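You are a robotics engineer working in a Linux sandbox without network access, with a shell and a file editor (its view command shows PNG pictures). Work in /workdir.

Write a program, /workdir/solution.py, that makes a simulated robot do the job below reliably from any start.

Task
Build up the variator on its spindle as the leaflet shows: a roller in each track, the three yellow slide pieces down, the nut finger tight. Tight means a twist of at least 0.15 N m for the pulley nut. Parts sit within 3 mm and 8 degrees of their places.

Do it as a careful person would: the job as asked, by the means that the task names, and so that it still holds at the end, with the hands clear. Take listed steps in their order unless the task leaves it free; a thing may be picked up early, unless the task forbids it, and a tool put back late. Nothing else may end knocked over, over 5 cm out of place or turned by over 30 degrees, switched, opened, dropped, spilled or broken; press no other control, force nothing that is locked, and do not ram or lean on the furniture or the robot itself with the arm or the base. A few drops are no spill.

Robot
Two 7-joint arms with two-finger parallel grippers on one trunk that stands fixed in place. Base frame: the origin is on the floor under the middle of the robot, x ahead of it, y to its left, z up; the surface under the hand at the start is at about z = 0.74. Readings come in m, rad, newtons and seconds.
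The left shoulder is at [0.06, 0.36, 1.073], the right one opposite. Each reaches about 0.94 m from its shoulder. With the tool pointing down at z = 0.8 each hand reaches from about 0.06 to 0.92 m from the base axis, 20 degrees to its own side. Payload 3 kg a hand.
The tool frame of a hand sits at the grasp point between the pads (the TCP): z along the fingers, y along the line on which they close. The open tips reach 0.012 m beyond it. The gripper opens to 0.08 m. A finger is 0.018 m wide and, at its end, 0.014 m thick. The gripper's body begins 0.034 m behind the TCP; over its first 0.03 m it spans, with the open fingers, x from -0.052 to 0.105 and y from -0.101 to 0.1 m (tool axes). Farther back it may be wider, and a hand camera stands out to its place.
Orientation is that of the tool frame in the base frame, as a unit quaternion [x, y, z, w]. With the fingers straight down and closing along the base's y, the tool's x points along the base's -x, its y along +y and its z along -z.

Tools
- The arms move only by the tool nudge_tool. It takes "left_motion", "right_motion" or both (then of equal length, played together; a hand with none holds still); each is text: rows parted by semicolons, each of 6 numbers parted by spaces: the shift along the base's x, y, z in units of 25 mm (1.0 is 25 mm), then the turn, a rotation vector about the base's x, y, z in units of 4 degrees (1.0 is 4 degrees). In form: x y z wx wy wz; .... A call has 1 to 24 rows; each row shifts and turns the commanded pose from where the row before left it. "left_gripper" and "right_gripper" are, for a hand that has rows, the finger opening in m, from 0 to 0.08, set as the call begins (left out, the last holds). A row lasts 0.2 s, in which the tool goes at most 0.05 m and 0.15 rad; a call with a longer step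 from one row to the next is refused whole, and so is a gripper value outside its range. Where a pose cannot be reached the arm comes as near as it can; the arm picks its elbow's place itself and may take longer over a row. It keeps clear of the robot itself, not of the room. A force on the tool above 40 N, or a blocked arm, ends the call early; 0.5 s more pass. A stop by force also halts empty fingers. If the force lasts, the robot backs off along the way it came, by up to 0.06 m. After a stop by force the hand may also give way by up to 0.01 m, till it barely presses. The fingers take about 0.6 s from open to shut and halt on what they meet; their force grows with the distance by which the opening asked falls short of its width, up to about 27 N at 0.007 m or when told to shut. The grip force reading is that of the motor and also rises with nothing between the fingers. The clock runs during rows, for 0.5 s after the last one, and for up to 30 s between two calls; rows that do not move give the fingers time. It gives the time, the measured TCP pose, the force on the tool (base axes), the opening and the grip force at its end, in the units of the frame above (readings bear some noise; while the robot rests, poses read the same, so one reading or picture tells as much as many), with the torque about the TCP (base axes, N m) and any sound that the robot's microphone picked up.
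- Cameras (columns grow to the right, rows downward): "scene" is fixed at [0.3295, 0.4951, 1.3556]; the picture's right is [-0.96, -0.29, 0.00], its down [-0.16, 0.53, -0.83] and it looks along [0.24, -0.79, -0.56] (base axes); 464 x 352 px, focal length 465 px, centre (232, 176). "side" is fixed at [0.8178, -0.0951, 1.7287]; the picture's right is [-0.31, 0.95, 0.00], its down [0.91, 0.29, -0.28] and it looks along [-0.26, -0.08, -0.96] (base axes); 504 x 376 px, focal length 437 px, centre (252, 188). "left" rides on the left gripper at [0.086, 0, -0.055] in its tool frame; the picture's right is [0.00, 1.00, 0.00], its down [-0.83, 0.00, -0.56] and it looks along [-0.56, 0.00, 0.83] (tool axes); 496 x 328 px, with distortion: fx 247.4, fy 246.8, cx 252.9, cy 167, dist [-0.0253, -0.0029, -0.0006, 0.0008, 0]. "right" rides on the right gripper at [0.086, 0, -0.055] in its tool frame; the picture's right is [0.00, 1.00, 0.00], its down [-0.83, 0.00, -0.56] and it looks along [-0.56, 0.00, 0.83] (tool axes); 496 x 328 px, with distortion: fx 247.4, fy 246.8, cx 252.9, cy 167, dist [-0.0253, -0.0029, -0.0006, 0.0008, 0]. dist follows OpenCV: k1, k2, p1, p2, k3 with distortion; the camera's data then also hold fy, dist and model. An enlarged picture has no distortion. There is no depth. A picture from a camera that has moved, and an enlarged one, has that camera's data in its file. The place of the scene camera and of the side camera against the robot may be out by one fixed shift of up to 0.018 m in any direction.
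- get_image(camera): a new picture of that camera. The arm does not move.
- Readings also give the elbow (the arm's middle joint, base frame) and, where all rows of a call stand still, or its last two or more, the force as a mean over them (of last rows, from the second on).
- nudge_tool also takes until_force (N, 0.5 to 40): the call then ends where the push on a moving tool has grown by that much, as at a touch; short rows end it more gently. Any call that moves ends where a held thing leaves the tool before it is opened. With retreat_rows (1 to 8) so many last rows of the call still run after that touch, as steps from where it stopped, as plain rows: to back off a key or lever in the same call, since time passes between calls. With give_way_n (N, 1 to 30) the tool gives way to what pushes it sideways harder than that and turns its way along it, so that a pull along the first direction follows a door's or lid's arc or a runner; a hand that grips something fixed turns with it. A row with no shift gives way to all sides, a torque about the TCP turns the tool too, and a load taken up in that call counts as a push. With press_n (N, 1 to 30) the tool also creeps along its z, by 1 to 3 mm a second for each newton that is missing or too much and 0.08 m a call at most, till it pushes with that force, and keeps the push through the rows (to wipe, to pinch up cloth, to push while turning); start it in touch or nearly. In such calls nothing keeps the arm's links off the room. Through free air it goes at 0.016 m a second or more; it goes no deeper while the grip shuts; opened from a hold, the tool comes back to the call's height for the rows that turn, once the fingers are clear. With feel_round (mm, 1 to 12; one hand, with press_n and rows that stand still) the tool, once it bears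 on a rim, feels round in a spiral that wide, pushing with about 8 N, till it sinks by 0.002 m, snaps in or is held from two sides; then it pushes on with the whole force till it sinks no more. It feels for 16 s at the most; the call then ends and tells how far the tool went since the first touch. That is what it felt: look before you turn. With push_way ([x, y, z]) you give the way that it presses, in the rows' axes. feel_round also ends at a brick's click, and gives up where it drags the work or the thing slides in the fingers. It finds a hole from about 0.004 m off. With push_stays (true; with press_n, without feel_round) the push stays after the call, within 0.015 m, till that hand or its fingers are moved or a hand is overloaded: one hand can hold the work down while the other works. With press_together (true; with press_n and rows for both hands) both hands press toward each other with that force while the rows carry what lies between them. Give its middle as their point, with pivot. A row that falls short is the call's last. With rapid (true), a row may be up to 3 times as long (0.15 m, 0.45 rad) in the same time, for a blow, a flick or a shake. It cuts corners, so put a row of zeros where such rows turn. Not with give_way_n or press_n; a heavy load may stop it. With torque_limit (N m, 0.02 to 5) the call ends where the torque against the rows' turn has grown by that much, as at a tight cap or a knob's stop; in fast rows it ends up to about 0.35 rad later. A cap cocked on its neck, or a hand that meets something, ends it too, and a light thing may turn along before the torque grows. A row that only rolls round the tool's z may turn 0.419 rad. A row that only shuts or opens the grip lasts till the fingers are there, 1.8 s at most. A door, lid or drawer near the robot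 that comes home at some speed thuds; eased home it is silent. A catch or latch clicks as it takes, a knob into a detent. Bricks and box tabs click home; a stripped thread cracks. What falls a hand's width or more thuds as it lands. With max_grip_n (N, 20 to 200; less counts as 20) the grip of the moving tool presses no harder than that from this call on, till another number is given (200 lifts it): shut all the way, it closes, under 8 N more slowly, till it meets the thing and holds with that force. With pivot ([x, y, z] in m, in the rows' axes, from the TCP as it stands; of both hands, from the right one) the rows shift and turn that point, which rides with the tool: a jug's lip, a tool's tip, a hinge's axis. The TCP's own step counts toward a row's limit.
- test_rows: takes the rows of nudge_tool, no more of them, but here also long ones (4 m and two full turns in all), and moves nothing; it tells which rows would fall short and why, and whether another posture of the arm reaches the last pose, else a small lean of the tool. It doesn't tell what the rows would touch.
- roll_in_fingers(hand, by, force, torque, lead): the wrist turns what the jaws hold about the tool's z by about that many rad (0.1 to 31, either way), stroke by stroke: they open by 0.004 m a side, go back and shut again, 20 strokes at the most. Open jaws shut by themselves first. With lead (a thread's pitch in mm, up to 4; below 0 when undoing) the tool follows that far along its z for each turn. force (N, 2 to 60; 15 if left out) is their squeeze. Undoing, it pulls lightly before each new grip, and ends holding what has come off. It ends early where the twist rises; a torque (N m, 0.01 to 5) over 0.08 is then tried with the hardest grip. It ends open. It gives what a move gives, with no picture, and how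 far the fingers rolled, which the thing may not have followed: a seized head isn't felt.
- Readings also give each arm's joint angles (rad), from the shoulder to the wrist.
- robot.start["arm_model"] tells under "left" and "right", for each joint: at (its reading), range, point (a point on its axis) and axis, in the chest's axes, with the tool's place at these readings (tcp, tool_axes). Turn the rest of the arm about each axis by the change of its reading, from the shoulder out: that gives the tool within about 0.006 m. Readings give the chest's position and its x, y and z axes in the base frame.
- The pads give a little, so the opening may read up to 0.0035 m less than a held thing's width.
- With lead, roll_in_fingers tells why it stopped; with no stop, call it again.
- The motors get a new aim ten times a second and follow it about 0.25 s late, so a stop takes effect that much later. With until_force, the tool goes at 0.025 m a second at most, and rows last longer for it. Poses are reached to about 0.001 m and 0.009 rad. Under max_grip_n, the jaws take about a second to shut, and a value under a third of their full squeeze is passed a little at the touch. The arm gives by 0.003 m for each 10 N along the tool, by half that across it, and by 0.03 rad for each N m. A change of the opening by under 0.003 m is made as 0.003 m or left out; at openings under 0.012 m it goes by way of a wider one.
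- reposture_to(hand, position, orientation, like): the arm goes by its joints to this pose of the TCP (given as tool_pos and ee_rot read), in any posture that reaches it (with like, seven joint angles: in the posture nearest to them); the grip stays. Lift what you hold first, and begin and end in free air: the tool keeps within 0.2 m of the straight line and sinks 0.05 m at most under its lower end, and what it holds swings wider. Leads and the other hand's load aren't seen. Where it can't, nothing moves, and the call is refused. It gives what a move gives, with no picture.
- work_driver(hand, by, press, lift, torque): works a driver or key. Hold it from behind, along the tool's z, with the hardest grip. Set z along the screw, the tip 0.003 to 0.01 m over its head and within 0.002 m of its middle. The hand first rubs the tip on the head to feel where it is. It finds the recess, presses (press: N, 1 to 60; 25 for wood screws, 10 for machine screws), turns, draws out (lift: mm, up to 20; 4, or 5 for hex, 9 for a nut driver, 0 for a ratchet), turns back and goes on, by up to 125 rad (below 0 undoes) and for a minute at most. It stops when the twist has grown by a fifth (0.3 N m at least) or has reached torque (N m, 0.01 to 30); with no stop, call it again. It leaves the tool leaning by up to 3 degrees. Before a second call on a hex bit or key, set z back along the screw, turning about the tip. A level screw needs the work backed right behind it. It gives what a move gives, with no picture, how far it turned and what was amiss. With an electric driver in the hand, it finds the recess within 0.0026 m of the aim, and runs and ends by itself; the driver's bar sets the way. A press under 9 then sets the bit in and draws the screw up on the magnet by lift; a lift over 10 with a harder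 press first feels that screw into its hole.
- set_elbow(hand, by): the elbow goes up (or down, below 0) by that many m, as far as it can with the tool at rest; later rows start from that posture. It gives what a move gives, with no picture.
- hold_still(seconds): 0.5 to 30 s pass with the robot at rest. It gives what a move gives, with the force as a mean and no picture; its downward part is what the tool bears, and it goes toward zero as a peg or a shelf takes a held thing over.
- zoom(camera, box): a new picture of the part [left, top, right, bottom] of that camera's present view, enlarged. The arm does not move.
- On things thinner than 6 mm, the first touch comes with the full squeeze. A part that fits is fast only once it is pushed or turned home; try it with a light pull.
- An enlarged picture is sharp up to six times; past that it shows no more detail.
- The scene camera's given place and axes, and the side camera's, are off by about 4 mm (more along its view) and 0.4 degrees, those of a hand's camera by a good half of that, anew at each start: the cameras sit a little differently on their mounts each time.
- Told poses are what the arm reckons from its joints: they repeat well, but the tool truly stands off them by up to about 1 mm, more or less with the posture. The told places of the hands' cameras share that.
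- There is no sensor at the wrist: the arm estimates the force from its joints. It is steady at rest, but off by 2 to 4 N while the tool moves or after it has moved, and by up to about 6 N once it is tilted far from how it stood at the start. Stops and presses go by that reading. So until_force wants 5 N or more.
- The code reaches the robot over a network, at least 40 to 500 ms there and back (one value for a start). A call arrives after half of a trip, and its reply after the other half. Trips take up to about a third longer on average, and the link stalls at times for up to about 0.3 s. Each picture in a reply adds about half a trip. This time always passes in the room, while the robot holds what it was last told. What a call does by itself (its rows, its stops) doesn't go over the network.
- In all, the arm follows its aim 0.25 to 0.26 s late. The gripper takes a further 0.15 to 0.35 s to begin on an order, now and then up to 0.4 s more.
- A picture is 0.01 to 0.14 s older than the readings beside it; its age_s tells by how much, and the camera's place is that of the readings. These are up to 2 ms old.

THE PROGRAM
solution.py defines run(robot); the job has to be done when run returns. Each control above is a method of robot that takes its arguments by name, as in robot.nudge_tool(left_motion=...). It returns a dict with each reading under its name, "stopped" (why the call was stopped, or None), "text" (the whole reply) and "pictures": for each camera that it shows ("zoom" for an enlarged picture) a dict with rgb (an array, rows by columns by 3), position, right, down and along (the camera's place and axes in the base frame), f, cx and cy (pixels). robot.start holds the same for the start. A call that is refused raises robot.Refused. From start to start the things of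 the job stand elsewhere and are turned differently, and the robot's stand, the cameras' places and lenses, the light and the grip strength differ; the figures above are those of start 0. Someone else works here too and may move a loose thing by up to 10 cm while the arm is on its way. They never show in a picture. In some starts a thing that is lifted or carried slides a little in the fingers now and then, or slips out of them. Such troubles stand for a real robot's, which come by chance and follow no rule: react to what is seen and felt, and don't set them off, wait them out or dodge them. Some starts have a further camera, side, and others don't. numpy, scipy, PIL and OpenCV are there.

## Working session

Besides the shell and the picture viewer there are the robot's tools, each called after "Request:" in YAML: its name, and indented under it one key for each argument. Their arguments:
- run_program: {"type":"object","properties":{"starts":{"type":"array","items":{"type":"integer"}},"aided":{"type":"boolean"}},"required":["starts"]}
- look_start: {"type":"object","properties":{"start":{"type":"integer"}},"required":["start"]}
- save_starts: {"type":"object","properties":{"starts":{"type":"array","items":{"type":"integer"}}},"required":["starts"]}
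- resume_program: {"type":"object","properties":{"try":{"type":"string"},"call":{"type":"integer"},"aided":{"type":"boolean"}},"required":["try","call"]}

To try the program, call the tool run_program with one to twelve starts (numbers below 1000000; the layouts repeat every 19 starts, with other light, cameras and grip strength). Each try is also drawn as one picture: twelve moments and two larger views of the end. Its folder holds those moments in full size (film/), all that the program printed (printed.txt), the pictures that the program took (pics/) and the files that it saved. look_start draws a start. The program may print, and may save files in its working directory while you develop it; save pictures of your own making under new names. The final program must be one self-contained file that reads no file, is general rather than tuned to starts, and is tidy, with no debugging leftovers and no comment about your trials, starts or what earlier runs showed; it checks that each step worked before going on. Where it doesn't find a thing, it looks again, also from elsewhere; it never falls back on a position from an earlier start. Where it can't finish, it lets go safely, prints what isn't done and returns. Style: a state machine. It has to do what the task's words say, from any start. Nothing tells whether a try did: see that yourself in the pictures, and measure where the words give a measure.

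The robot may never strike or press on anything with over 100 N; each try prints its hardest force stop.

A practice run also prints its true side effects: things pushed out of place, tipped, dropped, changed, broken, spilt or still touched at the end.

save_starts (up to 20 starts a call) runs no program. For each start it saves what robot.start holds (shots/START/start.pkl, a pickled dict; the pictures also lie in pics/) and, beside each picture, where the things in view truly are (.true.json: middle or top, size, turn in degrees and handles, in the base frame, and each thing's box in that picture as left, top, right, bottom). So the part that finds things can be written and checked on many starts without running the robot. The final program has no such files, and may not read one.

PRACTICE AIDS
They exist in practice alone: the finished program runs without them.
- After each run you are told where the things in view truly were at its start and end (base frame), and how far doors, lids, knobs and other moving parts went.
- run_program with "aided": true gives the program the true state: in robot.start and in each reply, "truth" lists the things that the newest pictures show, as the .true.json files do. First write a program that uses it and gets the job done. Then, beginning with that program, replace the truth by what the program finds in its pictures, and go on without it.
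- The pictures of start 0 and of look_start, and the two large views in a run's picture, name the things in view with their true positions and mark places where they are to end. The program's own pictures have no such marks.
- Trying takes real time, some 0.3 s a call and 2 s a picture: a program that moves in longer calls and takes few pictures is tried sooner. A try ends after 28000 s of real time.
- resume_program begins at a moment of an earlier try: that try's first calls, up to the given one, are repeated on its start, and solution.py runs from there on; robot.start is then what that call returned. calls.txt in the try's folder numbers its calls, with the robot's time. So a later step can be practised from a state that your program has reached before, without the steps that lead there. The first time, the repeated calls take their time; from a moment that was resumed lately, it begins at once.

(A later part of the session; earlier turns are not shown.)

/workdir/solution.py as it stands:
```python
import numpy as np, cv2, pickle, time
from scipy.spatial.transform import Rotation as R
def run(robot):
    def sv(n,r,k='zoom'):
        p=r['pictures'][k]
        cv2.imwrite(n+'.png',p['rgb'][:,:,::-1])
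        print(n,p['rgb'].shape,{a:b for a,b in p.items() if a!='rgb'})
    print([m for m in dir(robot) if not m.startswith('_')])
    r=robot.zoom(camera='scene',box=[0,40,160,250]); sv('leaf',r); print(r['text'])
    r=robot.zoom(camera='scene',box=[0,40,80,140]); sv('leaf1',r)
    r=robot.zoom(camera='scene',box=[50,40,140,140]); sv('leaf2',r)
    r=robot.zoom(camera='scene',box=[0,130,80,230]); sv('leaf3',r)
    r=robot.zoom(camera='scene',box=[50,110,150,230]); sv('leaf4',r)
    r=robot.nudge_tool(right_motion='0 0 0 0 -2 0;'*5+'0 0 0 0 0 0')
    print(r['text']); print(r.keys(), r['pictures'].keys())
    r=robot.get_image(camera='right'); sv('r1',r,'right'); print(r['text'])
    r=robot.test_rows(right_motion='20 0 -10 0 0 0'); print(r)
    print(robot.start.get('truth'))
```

```bash
cd /workdir/runs/002_start0; ls -R; cat calls.txt; cut -c1-1500 printed.txt | head -120
```

```text
.:
calls.txt
film
film.png
leaf.png
leaf1.png
leaf2.png
leaf3.png
leaf4.png
pics
printed.txt
r1.png
solution.py

./film:
00_0s.png
01_0s.png
02_0s.png
03_0s.png
04_0s.png
05_0s.png
06_4s.png
07_4s.png
08_4s.png
09_4s.png
10_4s.png
11_4s.png

./pics:
000_left.json
000_left.png
000_right.json
000_right.png
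000_scene.json
000_scene.png
000_side.json
000_side.png
001_zoom.json
001_zoom.png
002_zoom.json
002_zoom.png
003_zoom.json
003_zoom.png
004_zoom.json
004_zoom.png
005_zoom.json
005_zoom.png
007_right.json
007_right.png
1 0.2 s zoom
2 0.5 s zoom
3 0.8 s zoom
4 1.1 s zoom
5 1.4 s zoom
6 3.4 s nudge_tool
7 3.7 s get_image
8 4.0 s test_rows
['Refused', 'start']
leaf (352, 464, 3) {'position': array([0.3295, 0.4951, 1.3556]), 'right': array([-0.9558, -0.2939,  0.    ]), 'down': array([-0.1637,  0.5326, -0.8304]), 'along': array([ 0.244 , -0.7937, -0.5572]), 'f': 779.1, 'cx': 388.9, 'cy': 228.0, 'age_s': 0.045}
1.68 times; it has an f, cx and cy of its own
leaf1 (352, 464, 3) {'position': array([0.3295, 0.4951, 1.3556]), 'right': array([-0.9558, -0.2939,  0.    ]), 'down': array([-0.1637,  0.5326, -0.8304]), 'along': array([ 0.244 , -0.7937, -0.5572]), 'f': 1636.1, 'cx': 816.6, 'cy': 478.7, 'age_s': 0.042}
leaf2 (352, 464, 3) {'position': array([0.3295, 0.4951, 1.3556]), 'right': array([-0.9558, -0.2939,  0.    ]), 'down': array([-0.1637,  0.5326, -0.8304]), 'along': array([ 0.244 , -0.7937, -0.5572]), 'f': 1636.1, 'cx': 714.2, 'cy': 478.7, 'age_s': 0.042}
leaf3 (352, 464, 3) {'position': array([0.3295, 0.4951, 1.3556]), 'right': array([-0.9558, -0.2939,  0.    ]), 'down': array([-0.1637,  0.5326, -0.8304]), 'along': array([ 0.244 , -0.7937, -0.5572]), 'f': 1636.1, 'cx': 816.6, 'cy': 161.9, 'age_s': 0.028}
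leaf4 (352, 464, 3) {'position': array([0.3295, 0.4951, 1.3556]), 'right': array([-0.9558, -0.2939,  0.    ]), 'down': array([-0.1637,  0.5326, -0.8304]), 'along': array([ 0.244 , -0.7937, -0.5572]), 'f': 1363.4, 'cx': 619.2, 'cy': 193.6, 'age_s': 0.028}
time: 3.4
left_tool_pos: [0.4063, 0.0598, 1.0653]
left_ee_rot: [-0.001, 1.0, 0.0, 0.001]
left_force: [-1.2, 0.1, -0.3]
left_ft_torque: [0.05, -0.18, 0.05]
left_finger_gap: 0.08
left_gripper_force: 0.0
left_joint angles: [0.553, -0.264, 0.154, 2.372, 0.045, 1.028, 0.679]
left_elbow: [0.0498, 0.3509, 1.399]
right_tool_pos: [0.52, -0.2561, 1.0905]
right_ee_rot: [0.001, 0.939, -0.002, 0.343]
right_force: [0.4, 0.2, -2.1]
right_ft_torque: [0.03, -0.17, -0.07]
right_finger_gap: 0.08
right_gripper_force: 0.0
right_joint angles: [-0.049, -0.48, 0.274, 2.763, -0.201, 0.162, 0.428]
right_elbow: [-0.014, -0.3342, 1.3902]
right joints allow a turn about the tool's z of: [2.618, -4.712]
chest position: [0.0001, 0.0001, 1.0729]
chest axes: [[1.0, 0.0, 0.0], [0.0, 1.0, 0.0002], [0.0, -0.0002, 1.0]]
dict_keys(['stopped', 'text', 'time', 'left_tool_pos', 'left_ee_rot', 'left_force', 'left_ft_torque', 'left_finger_gap', 'left_gripper_force', 'left_joint angles', 'left_elbow', 'right_tool_pos', 'right_ee_rot', 'right_force', 'right_ft_torque', 'right_finger_gap', 'right_gripper_force', 'right_joint angles', 'right_elbow', "right joints allow a turn about the tool's z of", 'chest position', 'chest axes', 'truth', 'pictures']) dict_keys([])
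r1 (328, 496, 3) {'position': array([ 0.4194, -0.2558,  1.078 ]), 'right': array([ 3.4e-03,  1.0e+00, -5.0e-04]), 'down': array([ 2.714e-01, -4.000e-04,  9.625e-01]), 'along': array([ 0.9625, -0.0033, -0.2715]), 'f': 247.4, 'cx': 252.9, 'cy': 167.0, 'fy': 246.8, 'dist': array([-0.0253, -0.0029, -0.0006,  0.0008,  0.    ]), 'model': 'radial', 'age_s': 0.035}
taken
{'stopped': None, 'text': 'right hand would fall short: row 1 (row 1: the arm is stretched; short by 0.063 m and 0.0 rad; no clear posture reaches the last pose from here)', 'right hand would fall short': 'row 1 (row 1: the arm is stretched; short by 0.063 m and 0.0 rad; no clear posture reaches the last pose from here)', 'truth': [{'name': 'pulley boss', 'centre': [0.536, -0.164, 0.755], 'size': [0.022, 0.022, 0.03], 'yaw': -128.0, 'tilt': 0, 'foot_top_z': [0.74, 0.77]}, {'name': 'sliding sheave', 'centre': [0.694, -0.342, 0.76], 'size': [0.11, 0.11, 0.04], 'yaw': -125.0, 'tilt': 0, 'foot_top_z': [0.74, 0.78]}, {'name': 'roller weight', 'centre': [0.762, -0.122, 0.749], 'size': [0.018, 0.014, 0.018], 'yaw': -148.0, 'tilt': 0, 'foot_top_z': [0.74, 0.758]}, {'name': 'roller weight', 'centre': [0.757, -0.016, 0.749], 'size': [0.018, 0.014, 0.018], 'yaw': -145.0, 'tilt': 0, 'foot_top_z': [0.74, 0.758]}, {'name': 'roller weight', 'centre': [0.832, 0.016, 0.749], 'size': [0.018, 0.014, 0.018], 'yaw': 113.0, 'tilt': 0, 'foot_top_z': [0.74, 0.758]}, {'name': 'roller weight', 'centre': [0.509, -0.063, 0.749], 'size': [0.018, 0.014, 0.018], 'yaw': -89.0, 'tilt': 0, 'foot_top_z': [0.74, 0.758]}, {'name': 'roller weight', 'centre': [0.488, 0.022, 0.749], 'size': [0.018, 0.014, 0.018], 'yaw': 47.0, 'tilt': 0, 'foot_top_z': [0.74, 0.758]}, {'name': 'roller weight', 'centre': [0.712, -0.143, 0.749], 'size': [0.018, 0.014, 0.018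], 'yaw': -82.0, 'tilt': 0, 'foot_top_z': [0.74, 0.758]}, {'nam
[{'name': 'pulley boss', 'centre': [0.536, -0.164, 0.755], 'size': [0.022, 0.022, 0.03], 'yaw': -128.0, 'tilt': 0, 'foot_top_z': [0.74, 0.77]}, {'name': 'sliding sheave', 'centre': [0.694, -0.342, 0.76], 'size': [0.11, 0.11, 0.04], 'yaw': -125.0, 'tilt': 0, 'foot_top_z': [0.74, 0.78]}, {'name': 'roller weight', 'centre': [0.762, -0.122, 0.749], 'size': [0.018, 0.014, 0.018], 'yaw': -148.0, 'tilt': 0, 'foot_top_z': [0.74, 0.758]}, {'name': 'roller weight', 'centre': [0.757, -0.016, 0.749], 'size': [0.018, 0.014, 0.018], 'yaw': -145.0, 'tilt': 0, 'foot_top_z': [0.74, 0.758]}, {'name': 'roller weight', 'centre': [0.832, 0.016, 0.749], 'size': [0.018, 0.014, 0.018], 'yaw': 113.0, 'tilt': 0, 'foot_top_z': [0.74, 0.758]}, {'name': 'roller weight', 'centre': [0.509, -0.063, 0.749], 'size': [0.018, 0.014, 0.018], 'yaw': -89.0, 'tilt': 0, 'foot_top_z': [0.74, 0.758]}, {'name': 'roller weight', 'centre': [0.488, 0.022, 0.749], 'size': [0.018, 0.014, 0.018], 'yaw': 47.0, 'tilt': 0, 'foot_top_z': [0.74, 0.758]}, {'name': 'roller weight', 'centre': [0.712, -0.143, 0.749], 'size': [0.018, 0.014, 0.018], 'yaw': -82.0, 'tilt': 0, 'foot_top_z': [0.74, 0.758]}, {'name': 'ramp plate', 'centre': [0.512, -0.415, 0.753], 'size': [0.102, 0.1, 0.014], 'yaw': 12.0, 'tilt': 6, 'foot_top_z': [0.739, 0.766]}, {'name': 'slide piece', 'centre': [0.561, -0.083, 0.748], 'size': [0.014, 0.016, 0.015], 'yaw': 138.0, 'tilt': 0, 'foot_top_z': [0.74, 0.755]}, {'name': 'slide piece', 'centre': [0.447, -0.186, 0.7
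```

View /workdir/runs/002_start0/r1.png

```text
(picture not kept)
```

View /workdir/runs/002_start0/leaf.png

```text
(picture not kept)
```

View /workdir/runs/002_start0/film.png

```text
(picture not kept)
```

```bash
mkdir -p /workdir/dev; cd /workdir/dev; cat > lib0.py <<'E'
import numpy as np, cv2, pickle, time
from scipy.spatial.transform import Rotation as R
np.set_printoptions(precision=4,suppress=True,linewidth=200)
DOWN=R.from_quat([0,1,0,0])
def down(yaw,pitch=0,roll=0):
    return R.from_euler('z',yaw,degrees=True)*DOWN*R.from_euler('y',pitch,degrees=True)*R.from_euler('x',roll,degrees=True)
class B:
    def __init__(s,robot,hand='right'):
        s.r=robot; s.last=robot.start; s.h=hand; s.shots={}
    def pos(s): return np.array(s.last[s.h+'_tool_pos'])
    def rot(s): return R.from_quat(s.last[s.h+'_ee_rot'])
    def F(s): return np.array(s.last[s.h+'_force'])
    def gap(s): return s.last[s.h+'_finger_gap']
    def call(s,name,**k):
        r=getattr(s.r,name)(**k)
        if s.h+'_tool_pos' in r: s.last=r
        return r
    def st(s,tag=''):
        l=s.last;h=s.h
        print(tag,'t',l['time'],'p',s.pos(),'rv',np.degrees((s.rot()*DOWN.inv()).as_rotvec()).round(2),'F',s.F(),'T',l[h+'_ft_torque'],'gap',s.gap(),'gf',l[h+'_gripper_force'],'stop',l['stopped'], {k:v for k,v in l.items() if not k.startswith(('left_','right_','chest','time','text','truth','pictures','stopped','arm_model','right joints','left joints'))})
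    def rows(s,rows,grip=None,**k):
        txt=';'.join(' '.join('%.4f'%v for v in np.r_[np.array(r[:3])/0.025,np.degrees(r[3:])/4]) for r in rows)
        k[s.h+'_motion']=txt
        if grip is not None: k[s.h+'_gripper']=float(grip)
        return s.call('nudge_tool',**k)
    def go(s,p=None,q=None,grip=None,step=0.04,astep=0.13,still=0,**k):
        p=s.pos() if p is None else np.array(p,float); q=s.rot() if q is None else q
        d=p-s.pos(); w=(q*s.rot().inv()).as_rotvec()
        n=int(max(1,np.ceil(np.linalg.norm(d)/step),np.ceil(np.linalg.norm(w)/astep)))
        rows=[np.r_[d,w]/n]*n+[np.zeros(6)]*still
        while rows:
            r=s.rows(rows[:24],grip,**k); rows=rows[24:]
            if r['stopped']: break
        return r
    def grip(s,g,**k): return s.rows([np.zeros(6)],g,**k)
    def keep(s,n,p,r):
        cv2.imwrite(n+'.png',p['rgb'][:,:,::-1])
        q=dict(p); q['tcp']=s.pos(); q['quat']=s.rot().as_quat(); q['truth']=r.get('truth'); q['gap']=s.gap()
        pickle.dump(q,open(n+'.pkl','wb'))
        return p
    def img(s,n,cam=None):
        cam=cam or s.h
        r=s.r.get_image(camera=cam); return s.keep(n,r['pictures'][cam],r)
    def zoom(s,n,box,cam=None):
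        cam=cam or s.h
        r=s.r.zoom(camera=cam,box=[int(round(b)) for b in box]); return s.keep(n,r['pictures']['zoom'],r)
    def cam(s):
        Q=s.rot(); return s.pos()+Q.apply([0.086,0,-0.055]),Q.apply([0,1,0]),Q.apply([-0.8268,0,-0.5625]),Q.apply([-0.5625,0,0.8268])
    def zoom_at(s,n,P,half):
        c,r,d,a=s.cam(); v=np.array(P)-c; z=v@a
        u=252.9+247.4*(v@r)/z; w=167+247*(v@d)/z; hh=max(247*half/z,328/12)
        return s.zoom(n,[max(0,u-hh*1.5),max(0,w-hh),min(496,u+hh*1.5),min(328,w+hh)])
    def view(s,P,dist,yaw=0,lean=0,**k):
        # camera looks at P; lean = angle of view from the vertical
        Q=down(yaw,34.23-lean)
        a=Q.apply([-0.5625,0,0.8268])
        return s.go(np.array(P)-a*dist-Q.apply([0.086,0,-0.055]),Q,**k)
def things(r,name): return [t for t in r['truth'] if t['name']==name]
E
cat > e1.py <<'E'
def run(robot):
    b=B(robot)
    b.go([0.66,-0.2,1.0],down(0,-25)); b.st()
    p=b.img('leaf')
    for i in range(3):
        for j in range(4):
            b.zoom(f'L{i}{j}',[100+j*75,20+i*65,100+j*75+120,20+i*65+80])
    b.go([0.55,-0.25,1.0],down(0)); b.st()
    T=robot.start
    S=[0.640,-0.19,0.77]
    for n,P,half in [('spindle',S,0.07),('sheave',things(T,'sliding sheave')[0]['centre'],0.065),('plate',things(T,'ramp plate')[0]['centre'],0.065),
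                ('nut',things(T,'pulley nut')[0]['centre'],0.02),('boss',things(T,'pulley boss')[0]['centre'],0.025),('slide',things(T,'slide piece')[0]['centre'],0.018),('roller',things(T,'roller weight')[3]['centre'],0.018),('washer',things(T,'pulley washer')[0]['centre'],0.03)]:
        for lean in (0,34):
            b.view(P,0.2,0,lean); b.st(n)
            b.img(f'{n}{lean}f')
            b.zoom_at(f'{n}{lean}',P,half)
E
cat lib0.py e1.py > ../solution.py; python3 -c "
exec(open('lib0.py').read())
for l in (0,34):
  Q=down(0,34.23-l); print(Q.apply([-0.5625,0,0.8268]), Q.apply([0,0,1]))
print(down(0,-25).apply([0,0,1]))"
```

```text
[-0.  0. -1.] [-0.5625  0.     -0.8268]
[ 0.5592  0.     -0.8291] [-0.004  0.    -1.   ]
[ 0.4226  0.     -0.9063]
```

Request:
run_program:
  starts: [0]
  aided: true

```text
start 0: the program ran to its end; ended at 50 s after 63 calls; force stops 0; side effects: none; picture: runs/003_start0/film.png
truly, at the start (base frame, m): pulley boss middle [0.536, -0.164, 0.755], turned -128.0 degrees; sliding sheave middle [0.694, -0.342, 0.76], turned -125.0 degrees; roller weight middle [0.762, -0.122, 0.749], turned -148.0 degrees; roller weight middle [0.757, -0.016, 0.749], turned -145.0 degrees; roller weight middle [0.832, 0.016, 0.749], turned 113.0 degrees; roller weight middle [0.509, -0.063, 0.749], turned -89.0 degrees; roller weight middle [0.488, 0.022, 0.749], turned 47.0 degrees; roller weight middle [0.712, -0.143, 0.749], turned -82.0 degrees; ramp plate middle [0.512, -0.415, 0.753], turned 12.0 degrees; slide piece middle [0.561, -0.083, 0.748], turned 138.0 degrees; slide piece middle [0.447, -0.186, 0.748], turned -133.0 degrees; slide piece middle [0.54, 0.039, 0.748], turned 37.0 degrees; pulley washer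 middle [0.771, -0.163, 0.747], turned -85.0 degrees; pulley nut middle [0.549, -0.223, 0.747], turned -29.0 degrees; steel plate middle [0.49, 0.117, 0.751], turned -90.0 degrees; release bearing middle [0.49, 0.227, 0.745], turned -90.0 degrees
truly, at the end (base frame, m): pulley boss middle [0.536, -0.164, 0.755], turned -128.0 degrees; sliding sheave middle [0.694, -0.342, 0.76], turned -125.0 degrees; roller weight middle [0.762, -0.122, 0.749], turned -148.0 degrees; roller weight middle [0.757, -0.016, 0.749], turned -145.0 degrees; roller weight middle [0.832, 0.016, 0.749], turned 113.0 degrees; roller weight middle [0.509, -0.063, 0.749], turned -89.0 degrees; roller weight middle [0.488, 0.022, 0.749], turned 47.0 degrees; roller weight middle [0.712, -0.143, 0.749], turned -82.0 degrees; ramp plate middle [0.512, -0.415, 0.753], turned 12.0 degrees; slide piece middle [0.561, -0.083, 0.748], turned 138.0 degrees; slide piece middle [0.447, -0.186, 0.748], turned -133.0 degrees; slide piece middle [0.54, 0.039, 0.748], turned 37.0 degrees; pulley washer middle [0.771, -0.163, 0.747], turned -85.0 degrees; pulley nut middle [0.549, -0.223, 0.747], turned -29.0 degrees; leaflet middle [0.904, -0.232, 0.873], turned -90.0 degrees; steel plate middle [0.74, 0.117, 0.751], turned -90.0 degrees
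 -0.12 -24.96   0.23] F [ 1.2  0.  -0.3] T [-0.01, -0.03, -0.01] gap 0.08 gf 0.2 stop None {}
 t 7.7 p [ 0.5496 -0.2507  1.0006] rv [ 0.11 -0.23 -0.23] F [ 0.3  1.3 -0.9] T [-0.14, 0.06, -0.08] gap 0.08 gf 0.1 stop None {}
spindle t 9.5 p [ 0.6798 -0.1901  0.8763] rv [-0.23 34.55 -0.23] F [-1.1  1.4  2.7] T [-0.04, -0.35, 0.11] gap 0.08 gf 0.1 stop None {}
spindle t 11.8 p [ 0.6145 -0.1898  0.879 ] rv [0.34 0.23 0.11] F [ 2.   1.8 -1.3] T [-0.29, 0.19, -0.04] gap 0.08 gf 0.2 stop None {}
sheave t 14.8 p [ 0.7332 -0.3421  0.8672] rv [ 0.12 33.97  0.12] F [-1.   3.3  2.8] T [-0.33, -0.28, 0.3] gap 0.08 gf 0.1 stop None {}
sheave t 17.4 p [ 0.6683 -0.342   0.8701] rv [-0.34  0.34 -0.11] F [-0.5  1.1 -0.2] T [-0.12, 0.07, -0.04] gap 0.08 gf 0.2 stop None {}
plate t 19.8 p [ 0.5525 -0.4144  0.8595] rv [ 0.12 33.94  0.35] F [-3.4  1.8  0.7] T [-0.13, -0.42, 0.26] gap 0.08 gf 0.0 stop None {}
plate t 22.2 p [ 0.4854 -0.4158  0.8632] rv [ 0.23  0.34 -0.11] F [0.  1.3 0.5] T [-0.12, -0.11, 0.05] gap 0.08 gf 0.1 stop None {}
nut t 24.9 p [ 0.5889 -0.223   0.8534] rv [-0.47 34.55  0.  ] F [-1.7  0.8  1.3] T [0.06, -0.27, -0.01] gap 0.08 gf 0.0 stop None {}
nut t 27.3 p [ 0.5232 -0.2229  0.8575] rv [ 0.34  0.11 -0.11] F [-1.7  1.3 -0.1] T [0.05, -0.3, -0.01] gap 0.08 gf 0.2 stop None {}
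boss t 30.0 p [ 0.5766 -0.1635  0.8607] rv [-0.23 33.97  0.35] F [-1.7  2.2  1.9] T [-0.17, -0.3, 0.16] gap 0.08 gf 0.0 stop None {}
boss t 32.4 p [ 0.5099 -0.1642  0.8652] rv [ 0.23  0.34 -0.11] F [ 0.   1.3 -0.5] T [-0.17, 0.02, 0.17] gap 0.08 gf 0.0 stop None {}
slide t 34.8 p [ 0.6012 -0.0831  0.8539] rv [ 0.   34.55  0.12] F [-1.6 -0.1  1.2] T [0.06, -0.19, -0.09] gap 0.08 gf 0.1 stop None {}
slide t 37.8 p [ 0.535  -0.0833  0.8592] rv [0.34 0.23 0.  ] F [ 0.6  0.5 -0.3] T [-0.04, 0.05, -0.06] gap 0.08 gf 0.1 stop None {}
roller t 40.5 p [ 0.5485 -0.0627  0.8548] rv [-0.23 34.08  0.23] F [-1.2  1.8  1.5] T [-0.07, -0.4, 0.08] gap 0.08 gf 0.1 stop None {}
roller t 43.6 p [ 0.4841 -0.0633  0.8592] rv [-0.11  0.   -0.46] F [-1.5  0.9  0.7] T [-0.13, -0.43, 0.07] gap 0.08 gf 0.0 stop None {}
washer t 46.8 p [ 0.734  -0.1401  0.854 ] rv [ 0.23 26.71  0.  ] F [-0.5  0.3  0.1] T [-0.14, -0.14, 0.08] gap 0.08 gf 0.1 stop None {'right hand out of reach, approached as far as the arm can': 'row 7 (row 7: the arm is stretched; short by 0.004 m and 0.0 rad)'}
washer t 49.0 p [ 0.7448 -0.1624  0.8584] rv [-0.23  0.    0.  ] F [-0.8  1.3 -1.2] T [-0.15, -0.1, -0.04] gap 0.08 gf 0.1 stop None {}
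```

```bash
cd /workdir; cat > dev/mont.py <<'E'
import sys, cv2, numpy as np, os
def mont(files,out,cols=3,rot=False,scale=1,label=True):
    ims=[]
    for f in files:
        im=cv2.imread(f) if isinstance(f,str) else f
        if rot: im=im[::-1,::-1].copy()
        if scale!=1: im=cv2.resize(im,None,fx=scale,fy=scale,interpolation=cv2.INTER_AREA if scale<1 else cv2.INTER_CUBIC)
        if label and isinstance(f,str): cv2.putText(im,'/'.join(f.split('/')[-2:])[-34:],(3,14),0,0.45,(0,255,255),1)
        ims.append(im)
    h=max(i.shape[0] for i in ims); w=max(i.shape[1] for i in ims)
    rows=(len(ims)+cols-1)//cols
    M=np.zeros((rows*h,cols*w,3),np.uint8)
    for k,i in enumerate(ims): M[k//cols*h:k//cols*h+i.shape[0],k%cols*w:k%cols*w+i.shape[1]]=i
    cv2.imwrite(out,M)
if __name__=='__main__':
    import argparse
    a=argparse.ArgumentParser(); a.add_argument('f',nargs='+'); a.add_argument('-o',default='/tmp/m.png'); a.add_argument('-c',type=int,default=3); a.add_argument('-r',action='store_true'); a.add_argument('-s',type=float,default=1)
    a=a.parse_args(); mont(a.f,a.o,a.c,a.r,a.s)
E
cd runs/003_start0; python3 ../../dev/mont.py -r -c 4 L23.png L22.png L21.png L20.png L13.png L12.png L11.png L10.png L03.png L02.png L01.png L00.png -o /tmp/m.png
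python3 ../../dev/mont.py -c 3 spindle0.png spindle34.png sheave0.png sheave34.png plate0.png plate34.png -o /tmp/m1.png
python3 ../../dev/mont.py -c 4 nut0.png nut34.png boss0.png boss34.png slide0.png slide34.png roller0.png roller34.png washer0.png washer34.png washer34f.png nut34f.png -o /tmp/m2.png
```

```text
(no output)
```

View /tmp/m.png

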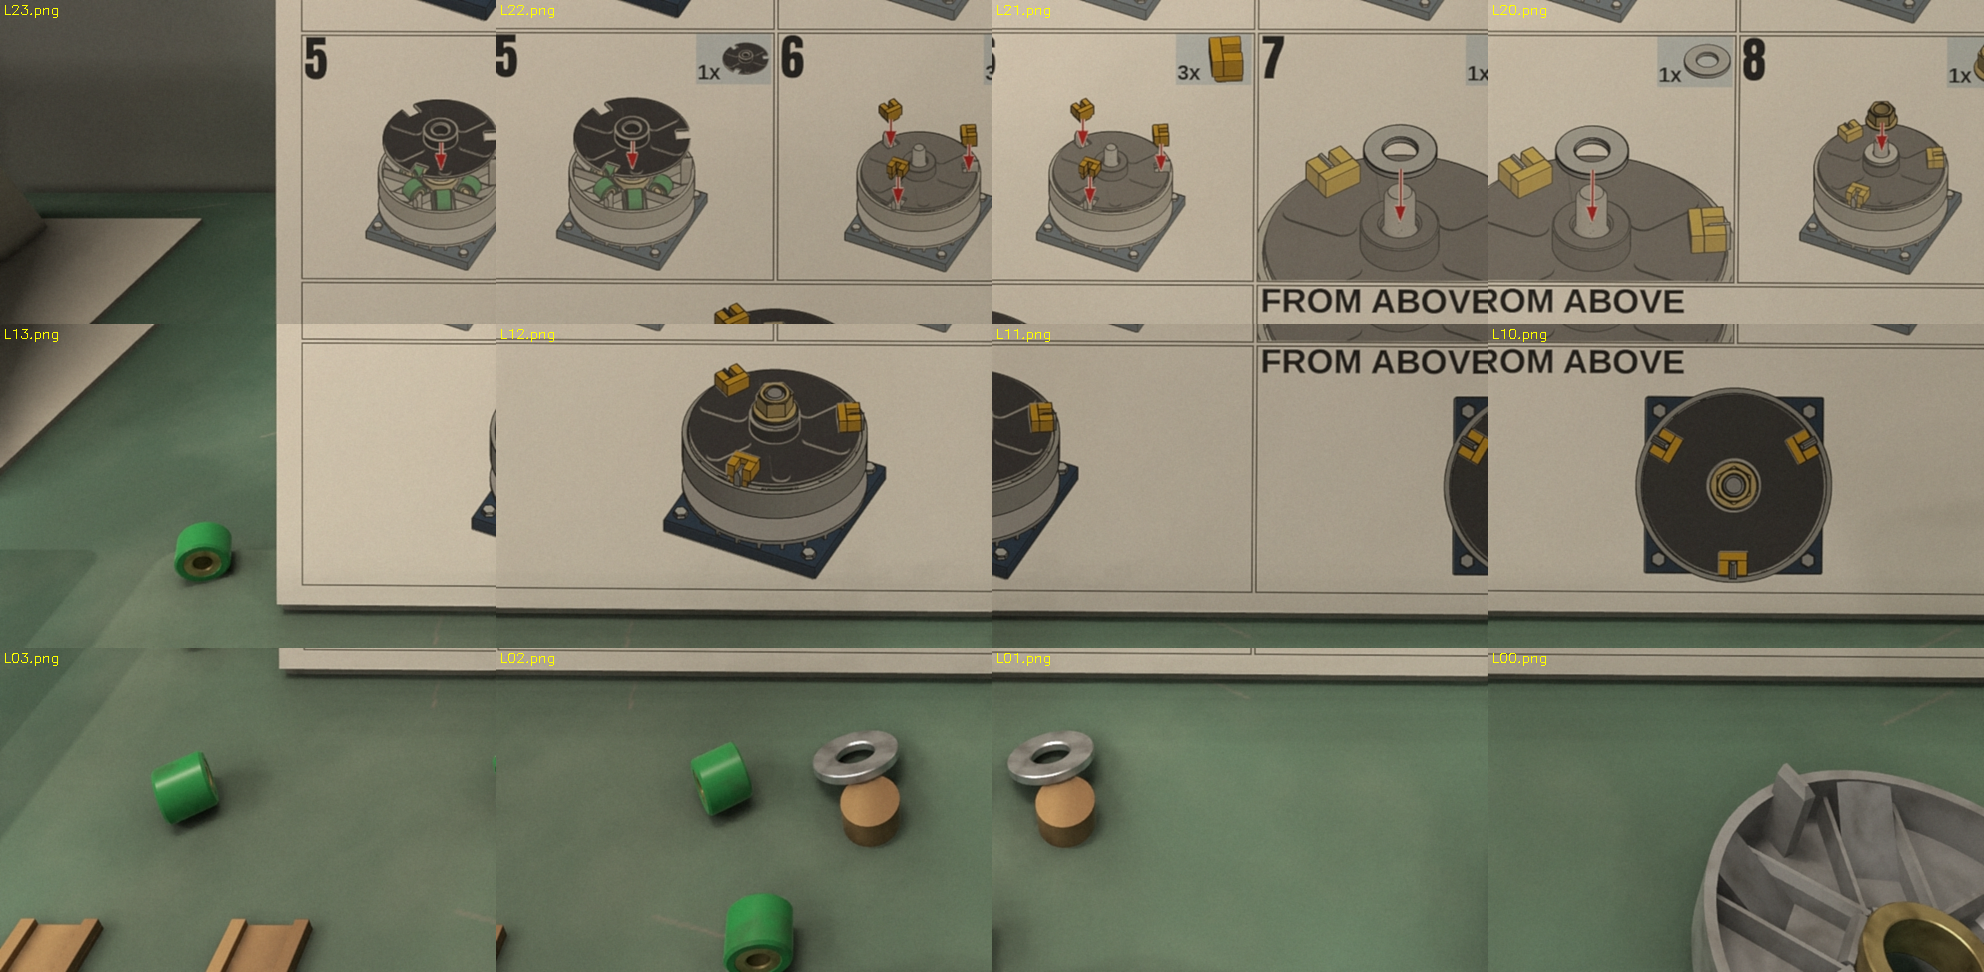

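View /tmp/m1.png

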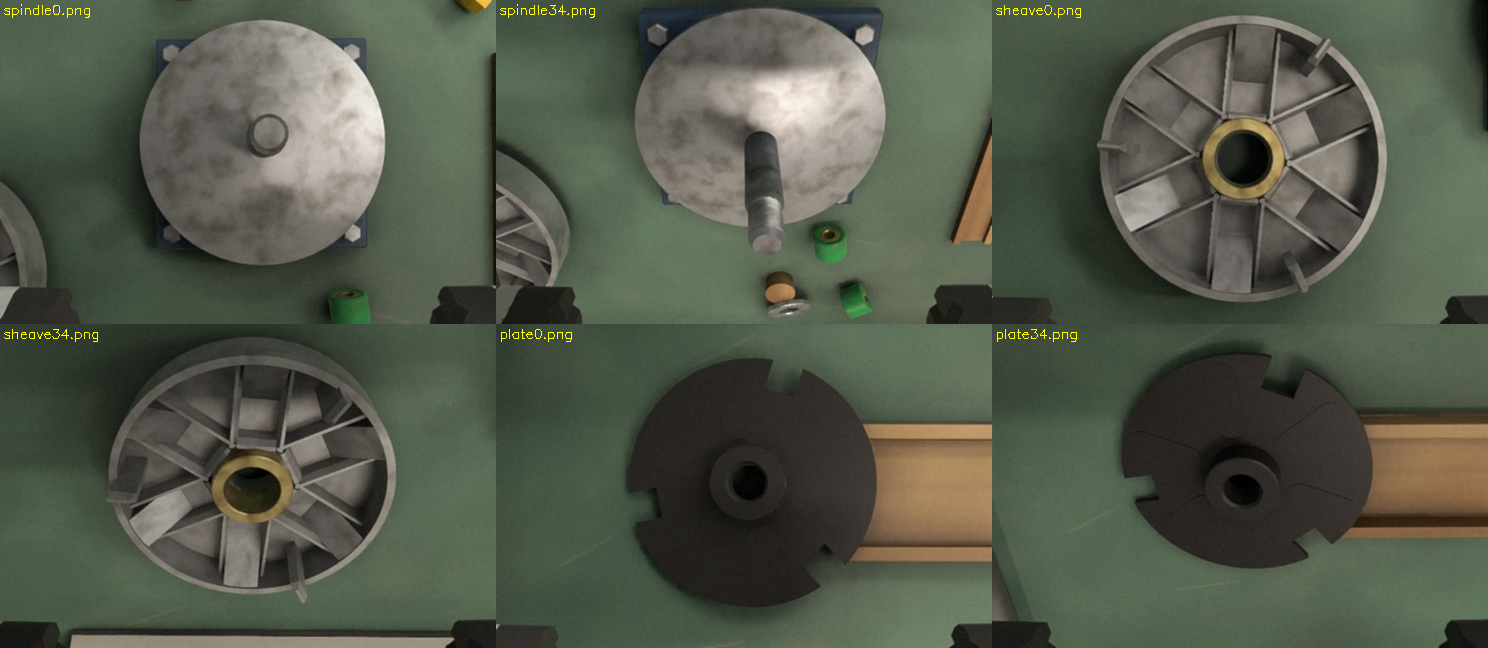

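View /tmp/m2.png

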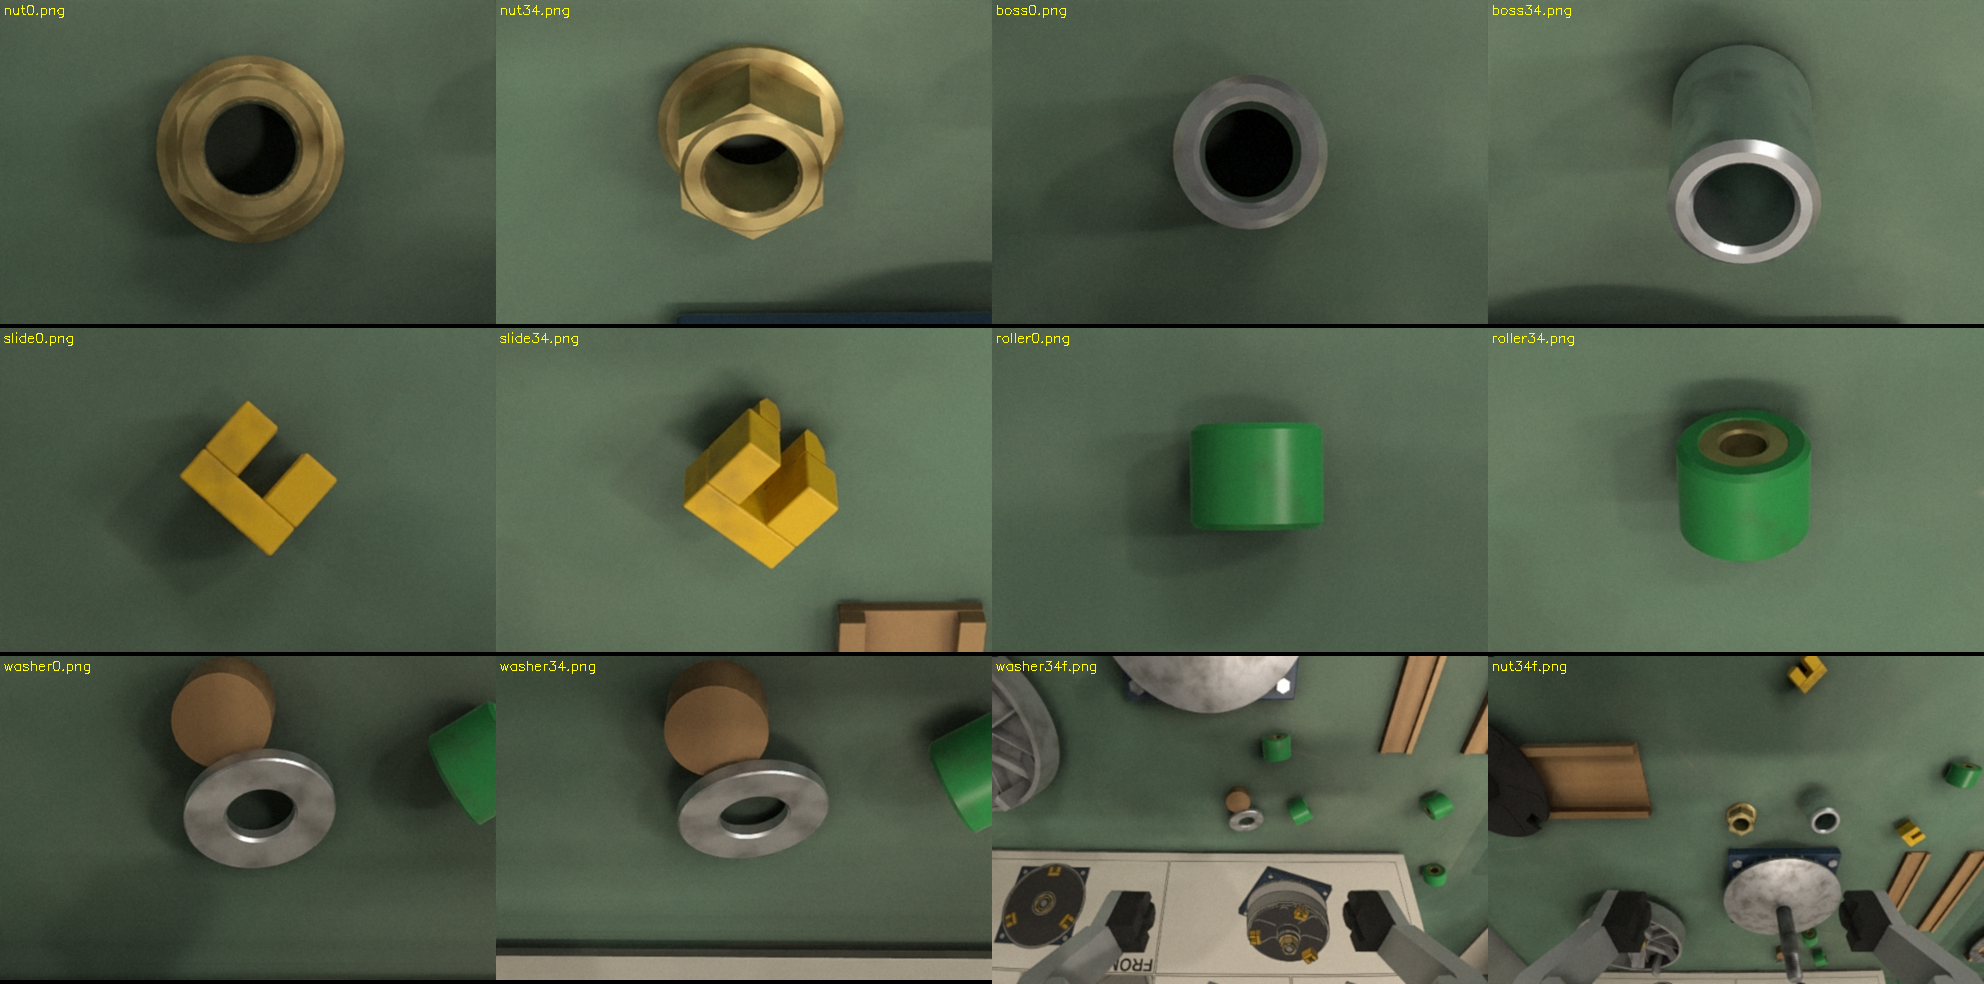

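```bash
cd /workdir/dev; cat > e2.py <<'E'
def run(robot):
    b=B(robot)
    b.go([0.66,-0.2,1.0],down(0,-25))
    for j in range(4):
        b.zoom(f'L{j}',[100+j*75,215,100+j*75+120,215+80])
    b.go([0.6,-0.2,0.95],down(0)); 
    S=np.array([0.640,-0.187,0.80])
    # calibration views of the spindle
    for z in (0.86,0.93):
        b.go([0.64,-0.187,z],down(0))
        for yaw in (0,60,120,-60,-120):
            b.go([0.64,-0.187,z],down(yaw),still=1); b.st('cal'); print(b.last['right_joint angles'],b.last.get("right joints allow a turn about the tool's z of"))
            b.zoom_at(f'cal_{int(z*100)}_{yaw}',S-[0,0,0.02],0.07)
            b.zoom_at(f'top_{int(z*100)}_{yaw}',S+[0,0,0.015],0.02)
    b.go([0.6,-0.2,0.95],down(0)); 
    for g in (0.08,0.04,0.02,0.0):
        b.grip(g); b.st('grip'); b.img(f'f{int(g*100)}')
        if g<0.05: b.zoom(f'fz{int(g*100)}',[160,205,346,328])
    b.grip(0.08)
    print('small moves')
    for d in (0.0002,0.0002,0.0002,0.0005,0.0005,-0.0005,-0.0005,0.001,-0.001,0.002,-0.002,0,0):
        p=b.pos(); b.rows([[d,d,0,0,0,0]]); print(d,(b.pos()-p)*1000,b.pos(), np.degrees((b.rot()*DOWN.inv()).as_rotvec()).round(2),b.last['time'])
    T=robot.start
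    for n,P,half in [('spindle',S-[0,0,0.02],0.05),('sheave',things(T,'sliding sheave')[0]['centre'],0.05),('plate',things(T,'ramp plate')[0]['centre'],0.04),
                ('nut',things(T,'pulley nut')[0]['centre'],0.015),('slide',things(T,'slide piece')[0]['centre'],0.013)]:
        for yaw,lean in ((0,62),(42,62),(-48,62)):
            b.go(b.pos()*[1,1,0]+[0,0,0.95])
            b.view(P,0.27,yaw,lean); b.st(n)
            b.zoom_at(f'{n}{yaw}',P,half)
E
cat lib0.py e2.py > ../solution.py; cat > /tmp/a.py <<'E'
import pickle, json, glob, cv2, numpy as np
for s in range(19):
    T={}
    for f in glob.glob(f'/workdir/shots/{s}/pics/*.true.json'):
        for t in json.load(open(f))['things']:
            T[(t['name'],tuple(t['centre']))]=t
    o=[]
    for (n,c),t in T.items():
        if n.split()[0] in('roller','slide','pulley','sliding','ramp'):
            o.append((round(np.hypot(c[0]-.06,c[1]+.36),3),n[:8],c[0],c[1]))
    o.sort()
    odd=[(t['name'],t['centre'],t['tilt']) for t in T.values() if t['name'].split()[0] in('roller','slide') and (t['tilt']!=0 or abs(t['foot_top_z'][0]-.74)>0.0005)]
    print(s,len(o),o[0],o[-3:],'y',min(x[3] for x in o),max(x[3] for x in o),odd,[ (t['name'],t['centre']) for t in T.values() if t['name']=='leaflet'])
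E
python3 /tmp/a.py
```

```text
0 14 (np.float64(0.424), 'slide pi', 0.447, -0.186) [(np.float64(0.741), 'roller w', 0.762, -0.122), (np.float64(0.777), 'roller w', 0.757, -0.016), (np.float64(0.859), 'roller w', 0.832, 0.016)] y -0.415 0.039 [] []
1 14 (np.float64(0.493), 'ramp pla', 0.551, -0.407) [(np.float64(0.796), 'roller w', 0.834, -0.173), (np.float64(0.801), 'roller w', 0.856, -0.445), (np.float64(0.817), 'roller w', 0.865, -0.221)] y -0.445 -0.129 [] []
2 14 (np.float64(0.315), 'roller w', 0.365, -0.28) [(np.float64(0.626), 'roller w', 0.657, -0.172), (np.float64(0.634), 'pulley w', 0.688, -0.276), (np.float64(0.653), 'slide pi', 0.658, -0.098)] y -0.451 -0.087 [] []
3 14 (np.float64(0.412), 'roller w', 0.453, -0.236) [(np.float64(0.7), 'pulley w', 0.741, -0.197), (np.float64(0.76), 'slide pi', 0.794, -0.162), (np.float64(0.818), 'roller w', 0.804, -0.021)] y -0.47 -0.021 [] []
4 14 (np.float64(0.284), 'roller w', 0.344, -0.355) [(np.float64(0.572), 'pulley w', 0.63, -0.407), (np.float64(0.636), 'slide pi', 0.686, -0.25), (np.float64(0.639), 'roller w', 0.699, -0.335)] y -0.503 -0.084 [] []
5 14 (np.float64(0.444), 'slide pi', 0.428, -0.112) [(np.float64(0.728), 'slide pi', 0.785, -0.292), (np.float64(0.742), 'roller w', 0.751, -0.089), (np.float64(0.753), 'roller w', 0.776, -0.126)] y -0.43 0.03 [] []
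6 14 (np.float64(0.263), 'roller w', 0.323, -0.35) [(np.float64(0.568), 'roller w', 0.601, -0.188), (np.float64(0.571), 'pulley w', 0.629, -0.313), (np.float64(0.625), 'roller w', 0.683, -0.31)] y -0.535 -0.145 [] []
7 14 (np.float64(0.373), 'pulley b', 0.41, -0.23) [(np.float64(0.651), 'pulley w', 0.703, -0.256), (np.float64(0.672), 'roller w', 0.709, -0.187), (np.float64(0.688), 'roller w', 0.702, -0.113)] y -0.481 -0.113 [('roller weight', [0.584, -0.122, 0.749], 135)] []
8 14 (np.float64(0.399), 'roller w', 0.45, -0.275) [(np.float64(0.696), 'roller w', 0.756, -0.344), (np.float64(0.729), 'pulley b', 0.756, -0.143), (np.float64(0.752), 'slide pi', 0.802, -0.236)] y -0.537 -0.143 [] []
9 14 (np.float64(0.276), 'ramp pla', 0.324, -0.281) [(np.float64(0.635), 'roller w', 0.679, -0.217), (np.float64(0.651), 'pulley n', 0.639, -0.063), (np.float64(0.685), 'slide pi', 0.638, 0.007)] y -0.338 0.007 [] []
10 14 (np.float64(0.259), 'pulley b', 0.3, -0.263) [(np.float64(0.569), 'roller w', 0.561, -0.091), (np.float64(0.571), 'pulley w', 0.588, -0.143), (np.float64(0.587), 'slide pi', 0.624, -0.199)] y -0.452 0.011 [] []
11 14 (np.float64(0.385), 'ramp pla', 0.421, -0.495) [(np.float64(0.684), 'roller w', 0.712, -0.154), (np.float64(0.688), 'pulley w', 0.728, -0.195), (np.float64(0.733), 'roller w', 0.735, -0.075)] y -0.495 -0.071 [] []
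12 14 (np.float64(0.329), 'slide pi', 0.385, -0.31) [(np.float64(0.68), 'pulley w', 0.713, -0.17), (np.float64(0.713), 'roller w', 0.709, -0.064), (np.float64(0.761), 'roller w', 0.759, -0.059)] y -0.412 -0.004 [] []
13 14 (np.float64(0.299), 'slide pi', 0.309, -0.195) [(np.float64(0.585), 'roller w', 0.585, -0.103), (np.float64(0.597), 'roller w', 0.64, -0.217), (np.float64(0.653), 'roller w', 0.632, -0.045)] y -0.376 0.014 [] []
14 14 (np.float64(0.312), 'pulley b', 0.359, -0.271) [(np.float64(0.623), 'slide pi', 0.669, -0.229), (np.float64(0.636), 'roller w', 0.695, -0.317), (np.float64(0.678), 'roller w', 0.674, -0.073)] y -0.477 -0.028 [] []
15 14 (np.float64(0.265), 'roller w', 0.301, -0.25) [(np.float64(0.591), 'roller w', 0.627, -0.194), (np.float64(0.598), 'slide pi', 0.65, -0.262), (np.float64(0.633), 'roller w', 0.66, -0.157)] y -0.539 -0.084 [] []
16 14 (np.float64(0.35), 'slide pi', 0.389, -0.241) [(np.float64(0.677), 'pulley n', 0.724, -0.23), (np.float64(0.746), 'roller w', 0.752, -0.082), (np.float64(0.821), 'roller w', 0.782, 0.03)] y -0.441 0.037 [] []
17 14 (np.float64(0.355), 'roller w', 0.392, -0.235) [(np.float64(0.64), 'pulley b', 0.656, -0.128), (np.float64(0.689), 'pulley w', 0.722, -0.17), (np.float64(0.763), 'pulley n', 0.757, -0.05)] y -0.39 -0.011 [] []
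18 14 (np.float64(0.407), 'roller w', 0.449, -0.239) [(np.float64(0.718), 'pulley w', 0.749, -0.157), (np.float64(0.798), 'pulley n', 0.755, 0.032), (np.float64(0.804), 'roller w', 0.803, -0.054)] y -0.39 0.032 [] []
```

Request:
run_program:
  starts: [0]
  aided: true

```text
start 0: the program ran to its end; ended at 133 s after 111 calls; force stops 1, the hardest at 68 N; side effects: none; picture: runs/004_start0/film.png
truly, at the start (base frame, m): pulley boss middle [0.536, -0.164, 0.755], turned -128.0 degrees; sliding sheave middle [0.694, -0.342, 0.76], turned -125.0 degrees; roller weight middle [0.762, -0.122, 0.749], turned -148.0 degrees; roller weight middle [0.757, -0.016, 0.749], turned -145.0 degrees; roller weight middle [0.832, 0.016, 0.749], turned 113.0 degrees; roller weight middle [0.509, -0.063, 0.749], turned -89.0 degrees; roller weight middle [0.488, 0.022, 0.749], turned 47.0 degrees; roller weight middle [0.712, -0.143, 0.749], turned -82.0 degrees; ramp plate middle [0.512, -0.415, 0.753], turned 12.0 degrees; slide piece middle [0.561, -0.083, 0.748], turned 138.0 degrees; slide piece middle [0.447, -0.186, 0.748], turned -133.0 degrees; slide piece middle [0.54, 0.039, 0.748], turned 37.0 degrees; pulley washer middle [0.771, -0.163, 0.747], turned -85.0 degrees; pulley nut middle [0.549, -0.223, 0.747], turned -29.0 degrees; steel plate middle [0.49, 0.117, 0.751], turned -90.0 degrees; release bearing middle [0.49, 0.227, 0.745], turned -90.0 degrees
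truly, at the end (base frame, m): pulley boss middle [0.536, -0.164, 0.755], turned -128.0 degrees; sliding sheave middle [0.694, -0.342, 0.76], turned -125.0 degrees; roller weight middle [0.762, -0.122, 0.749], turned -148.0 degrees; roller weight middle [0.757, -0.016, 0.749], turned -145.0 degrees; roller weight middle [0.832, 0.016, 0.749], turned 113.0 degrees; roller weight middle [0.509, -0.063, 0.749], turned -89.0 degrees; roller weight middle [0.488, 0.022, 0.749], turned 47.0 degrees; roller weight middle [0.712, -0.143, 0.749], turned -82.0 degrees; ramp plate middle [0.512, -0.415, 0.753], turned 12.0 degrees; slide piece middle [0.561, -0.083, 0.748], turned 138.0 degrees; slide piece middle [0.447, -0.186, 0.748], turned -133.0 degrees; slide piece middle [0.54, 0.039, 0.748], turned 37.0 degrees; pulley washer middle [0.771, -0.163, 0.747], turned -85.0 degrees; pulley nut middle [0.549, -0.223, 0.747], turned -29.0 degrees; steel plate middle [0.49, 0.117, 0.751], turned -90.0 degrees; steel plate middle [0.615, 0.117, 0.751], turned -90.0 degrees
, the hardest at 68 N'}
plate t 111.1 p [ 0.4285 -0.3302  0.878 ] rv [ -9.06 -26.81 -35.4 ] F [ 0.2  0.2 -1.1] T [-0.05, -0.06, 0.14] gap 0.08 gf 0.1 stop None {'right hand out of reach, approached as far as the arm can': 'row 6 (row 6: joint 7 at its end (1 is at the shoulder); short by 0.009 m and 0.087 rad)', 'hardest press of base, trunk or arm so far': '57 N', 'stops so far': '7, the hardest at 68 N'}
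nut t 115.6 p [ 0.4122 -0.2228  0.8658] rv [  0.   -27.77   0.23] F [ 0.3  0.5 -1.4] T [-0.11, -0.07, -0.1] gap 0.08 gf 0.1 stop None {'hardest press of base, trunk or arm so far': '57 N', 'stops so far': '8, the hardest at 68 N'}
nut t 119.1 p [ 0.4163 -0.2321  0.8815] rv [  0.46 -27.66   5.44] F [ 0.6  0.7 -0.3] T [-0.15, 0.02, 0.01] gap 0.08 gf 0.0 stop stopped in row 3 (right hand): the arm was blocked (forearm on something outside); the commanded pose is now the measured one {'the right forearm leant on something, up to 38 N': '', 'hardest press of base, trunk or arm so far': '57 N', 'stops so far': '10, the hardest at 68 N'}
nut t 123.5 p [ 0.4488 -0.142   0.8697] rv [ -9.54 -26.5  -36.98] F [ 0.5  0.7 -2.4] T [-0.18, -0.17, -0.01] gap 0.08 gf 0.0 stop None {'right hand out of reach, approached as far as the arm can': 'row 7 (row 7: the arm would meet the other arm; short by 0.008 m and 0.07 rad)', 'hardest press of base, trunk or arm so far': '57 N', 'stops so far': '11, the hardest at 68 N'}
slide t 126.7 p [ 0.424  -0.0836  0.8662] rv [  0.12 -27.66   0.23] F [0.  0.5 0.2] T [-0.03, -0.13, -0.17] gap 0.08 gf 0.0 stop None {'hardest press of base, trunk or arm so far': '57 N', 'stops so far': '11, the hardest at 68 N'}
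slide t 130.1 p [ 0.426  -0.0868  0.9458] rv [  0.35 -27.65   1.97] F [ 0.7  1.  -1.7] T [-0.2, -0.05, -0.11] gap 0.08 gf 0.1 stop stopped in row 2 (right hand): the arm was blocked (forearm on something outside); the commanded pose is now the measured one {'the right forearm leant on something, up to 36 N': '', 'hardest press of base, trunk or arm so far': '57 N', 'stops so far': '12, the hardest at 68 N'}
slide t 132.3 p [ 0.4315 -0.076   0.9403] rv [ -1.16 -27.67  -3.47] F [ 0.3  0.  -1.1] T [0.07, 0.02, 0.02] gap 0.08 gf 0.0 stop None {'right hand out of reach, approached as far as the arm can': 'row 1 (row 1: the arm would meet the other arm; short by 0.004 m and 0.017 rad)', 'the right forearm leant on something, up to 38 N': '', 'hardest press of base, trunk or arm so far': '57 N', 'stops so far': '12, the hardest at 68 N'}
```

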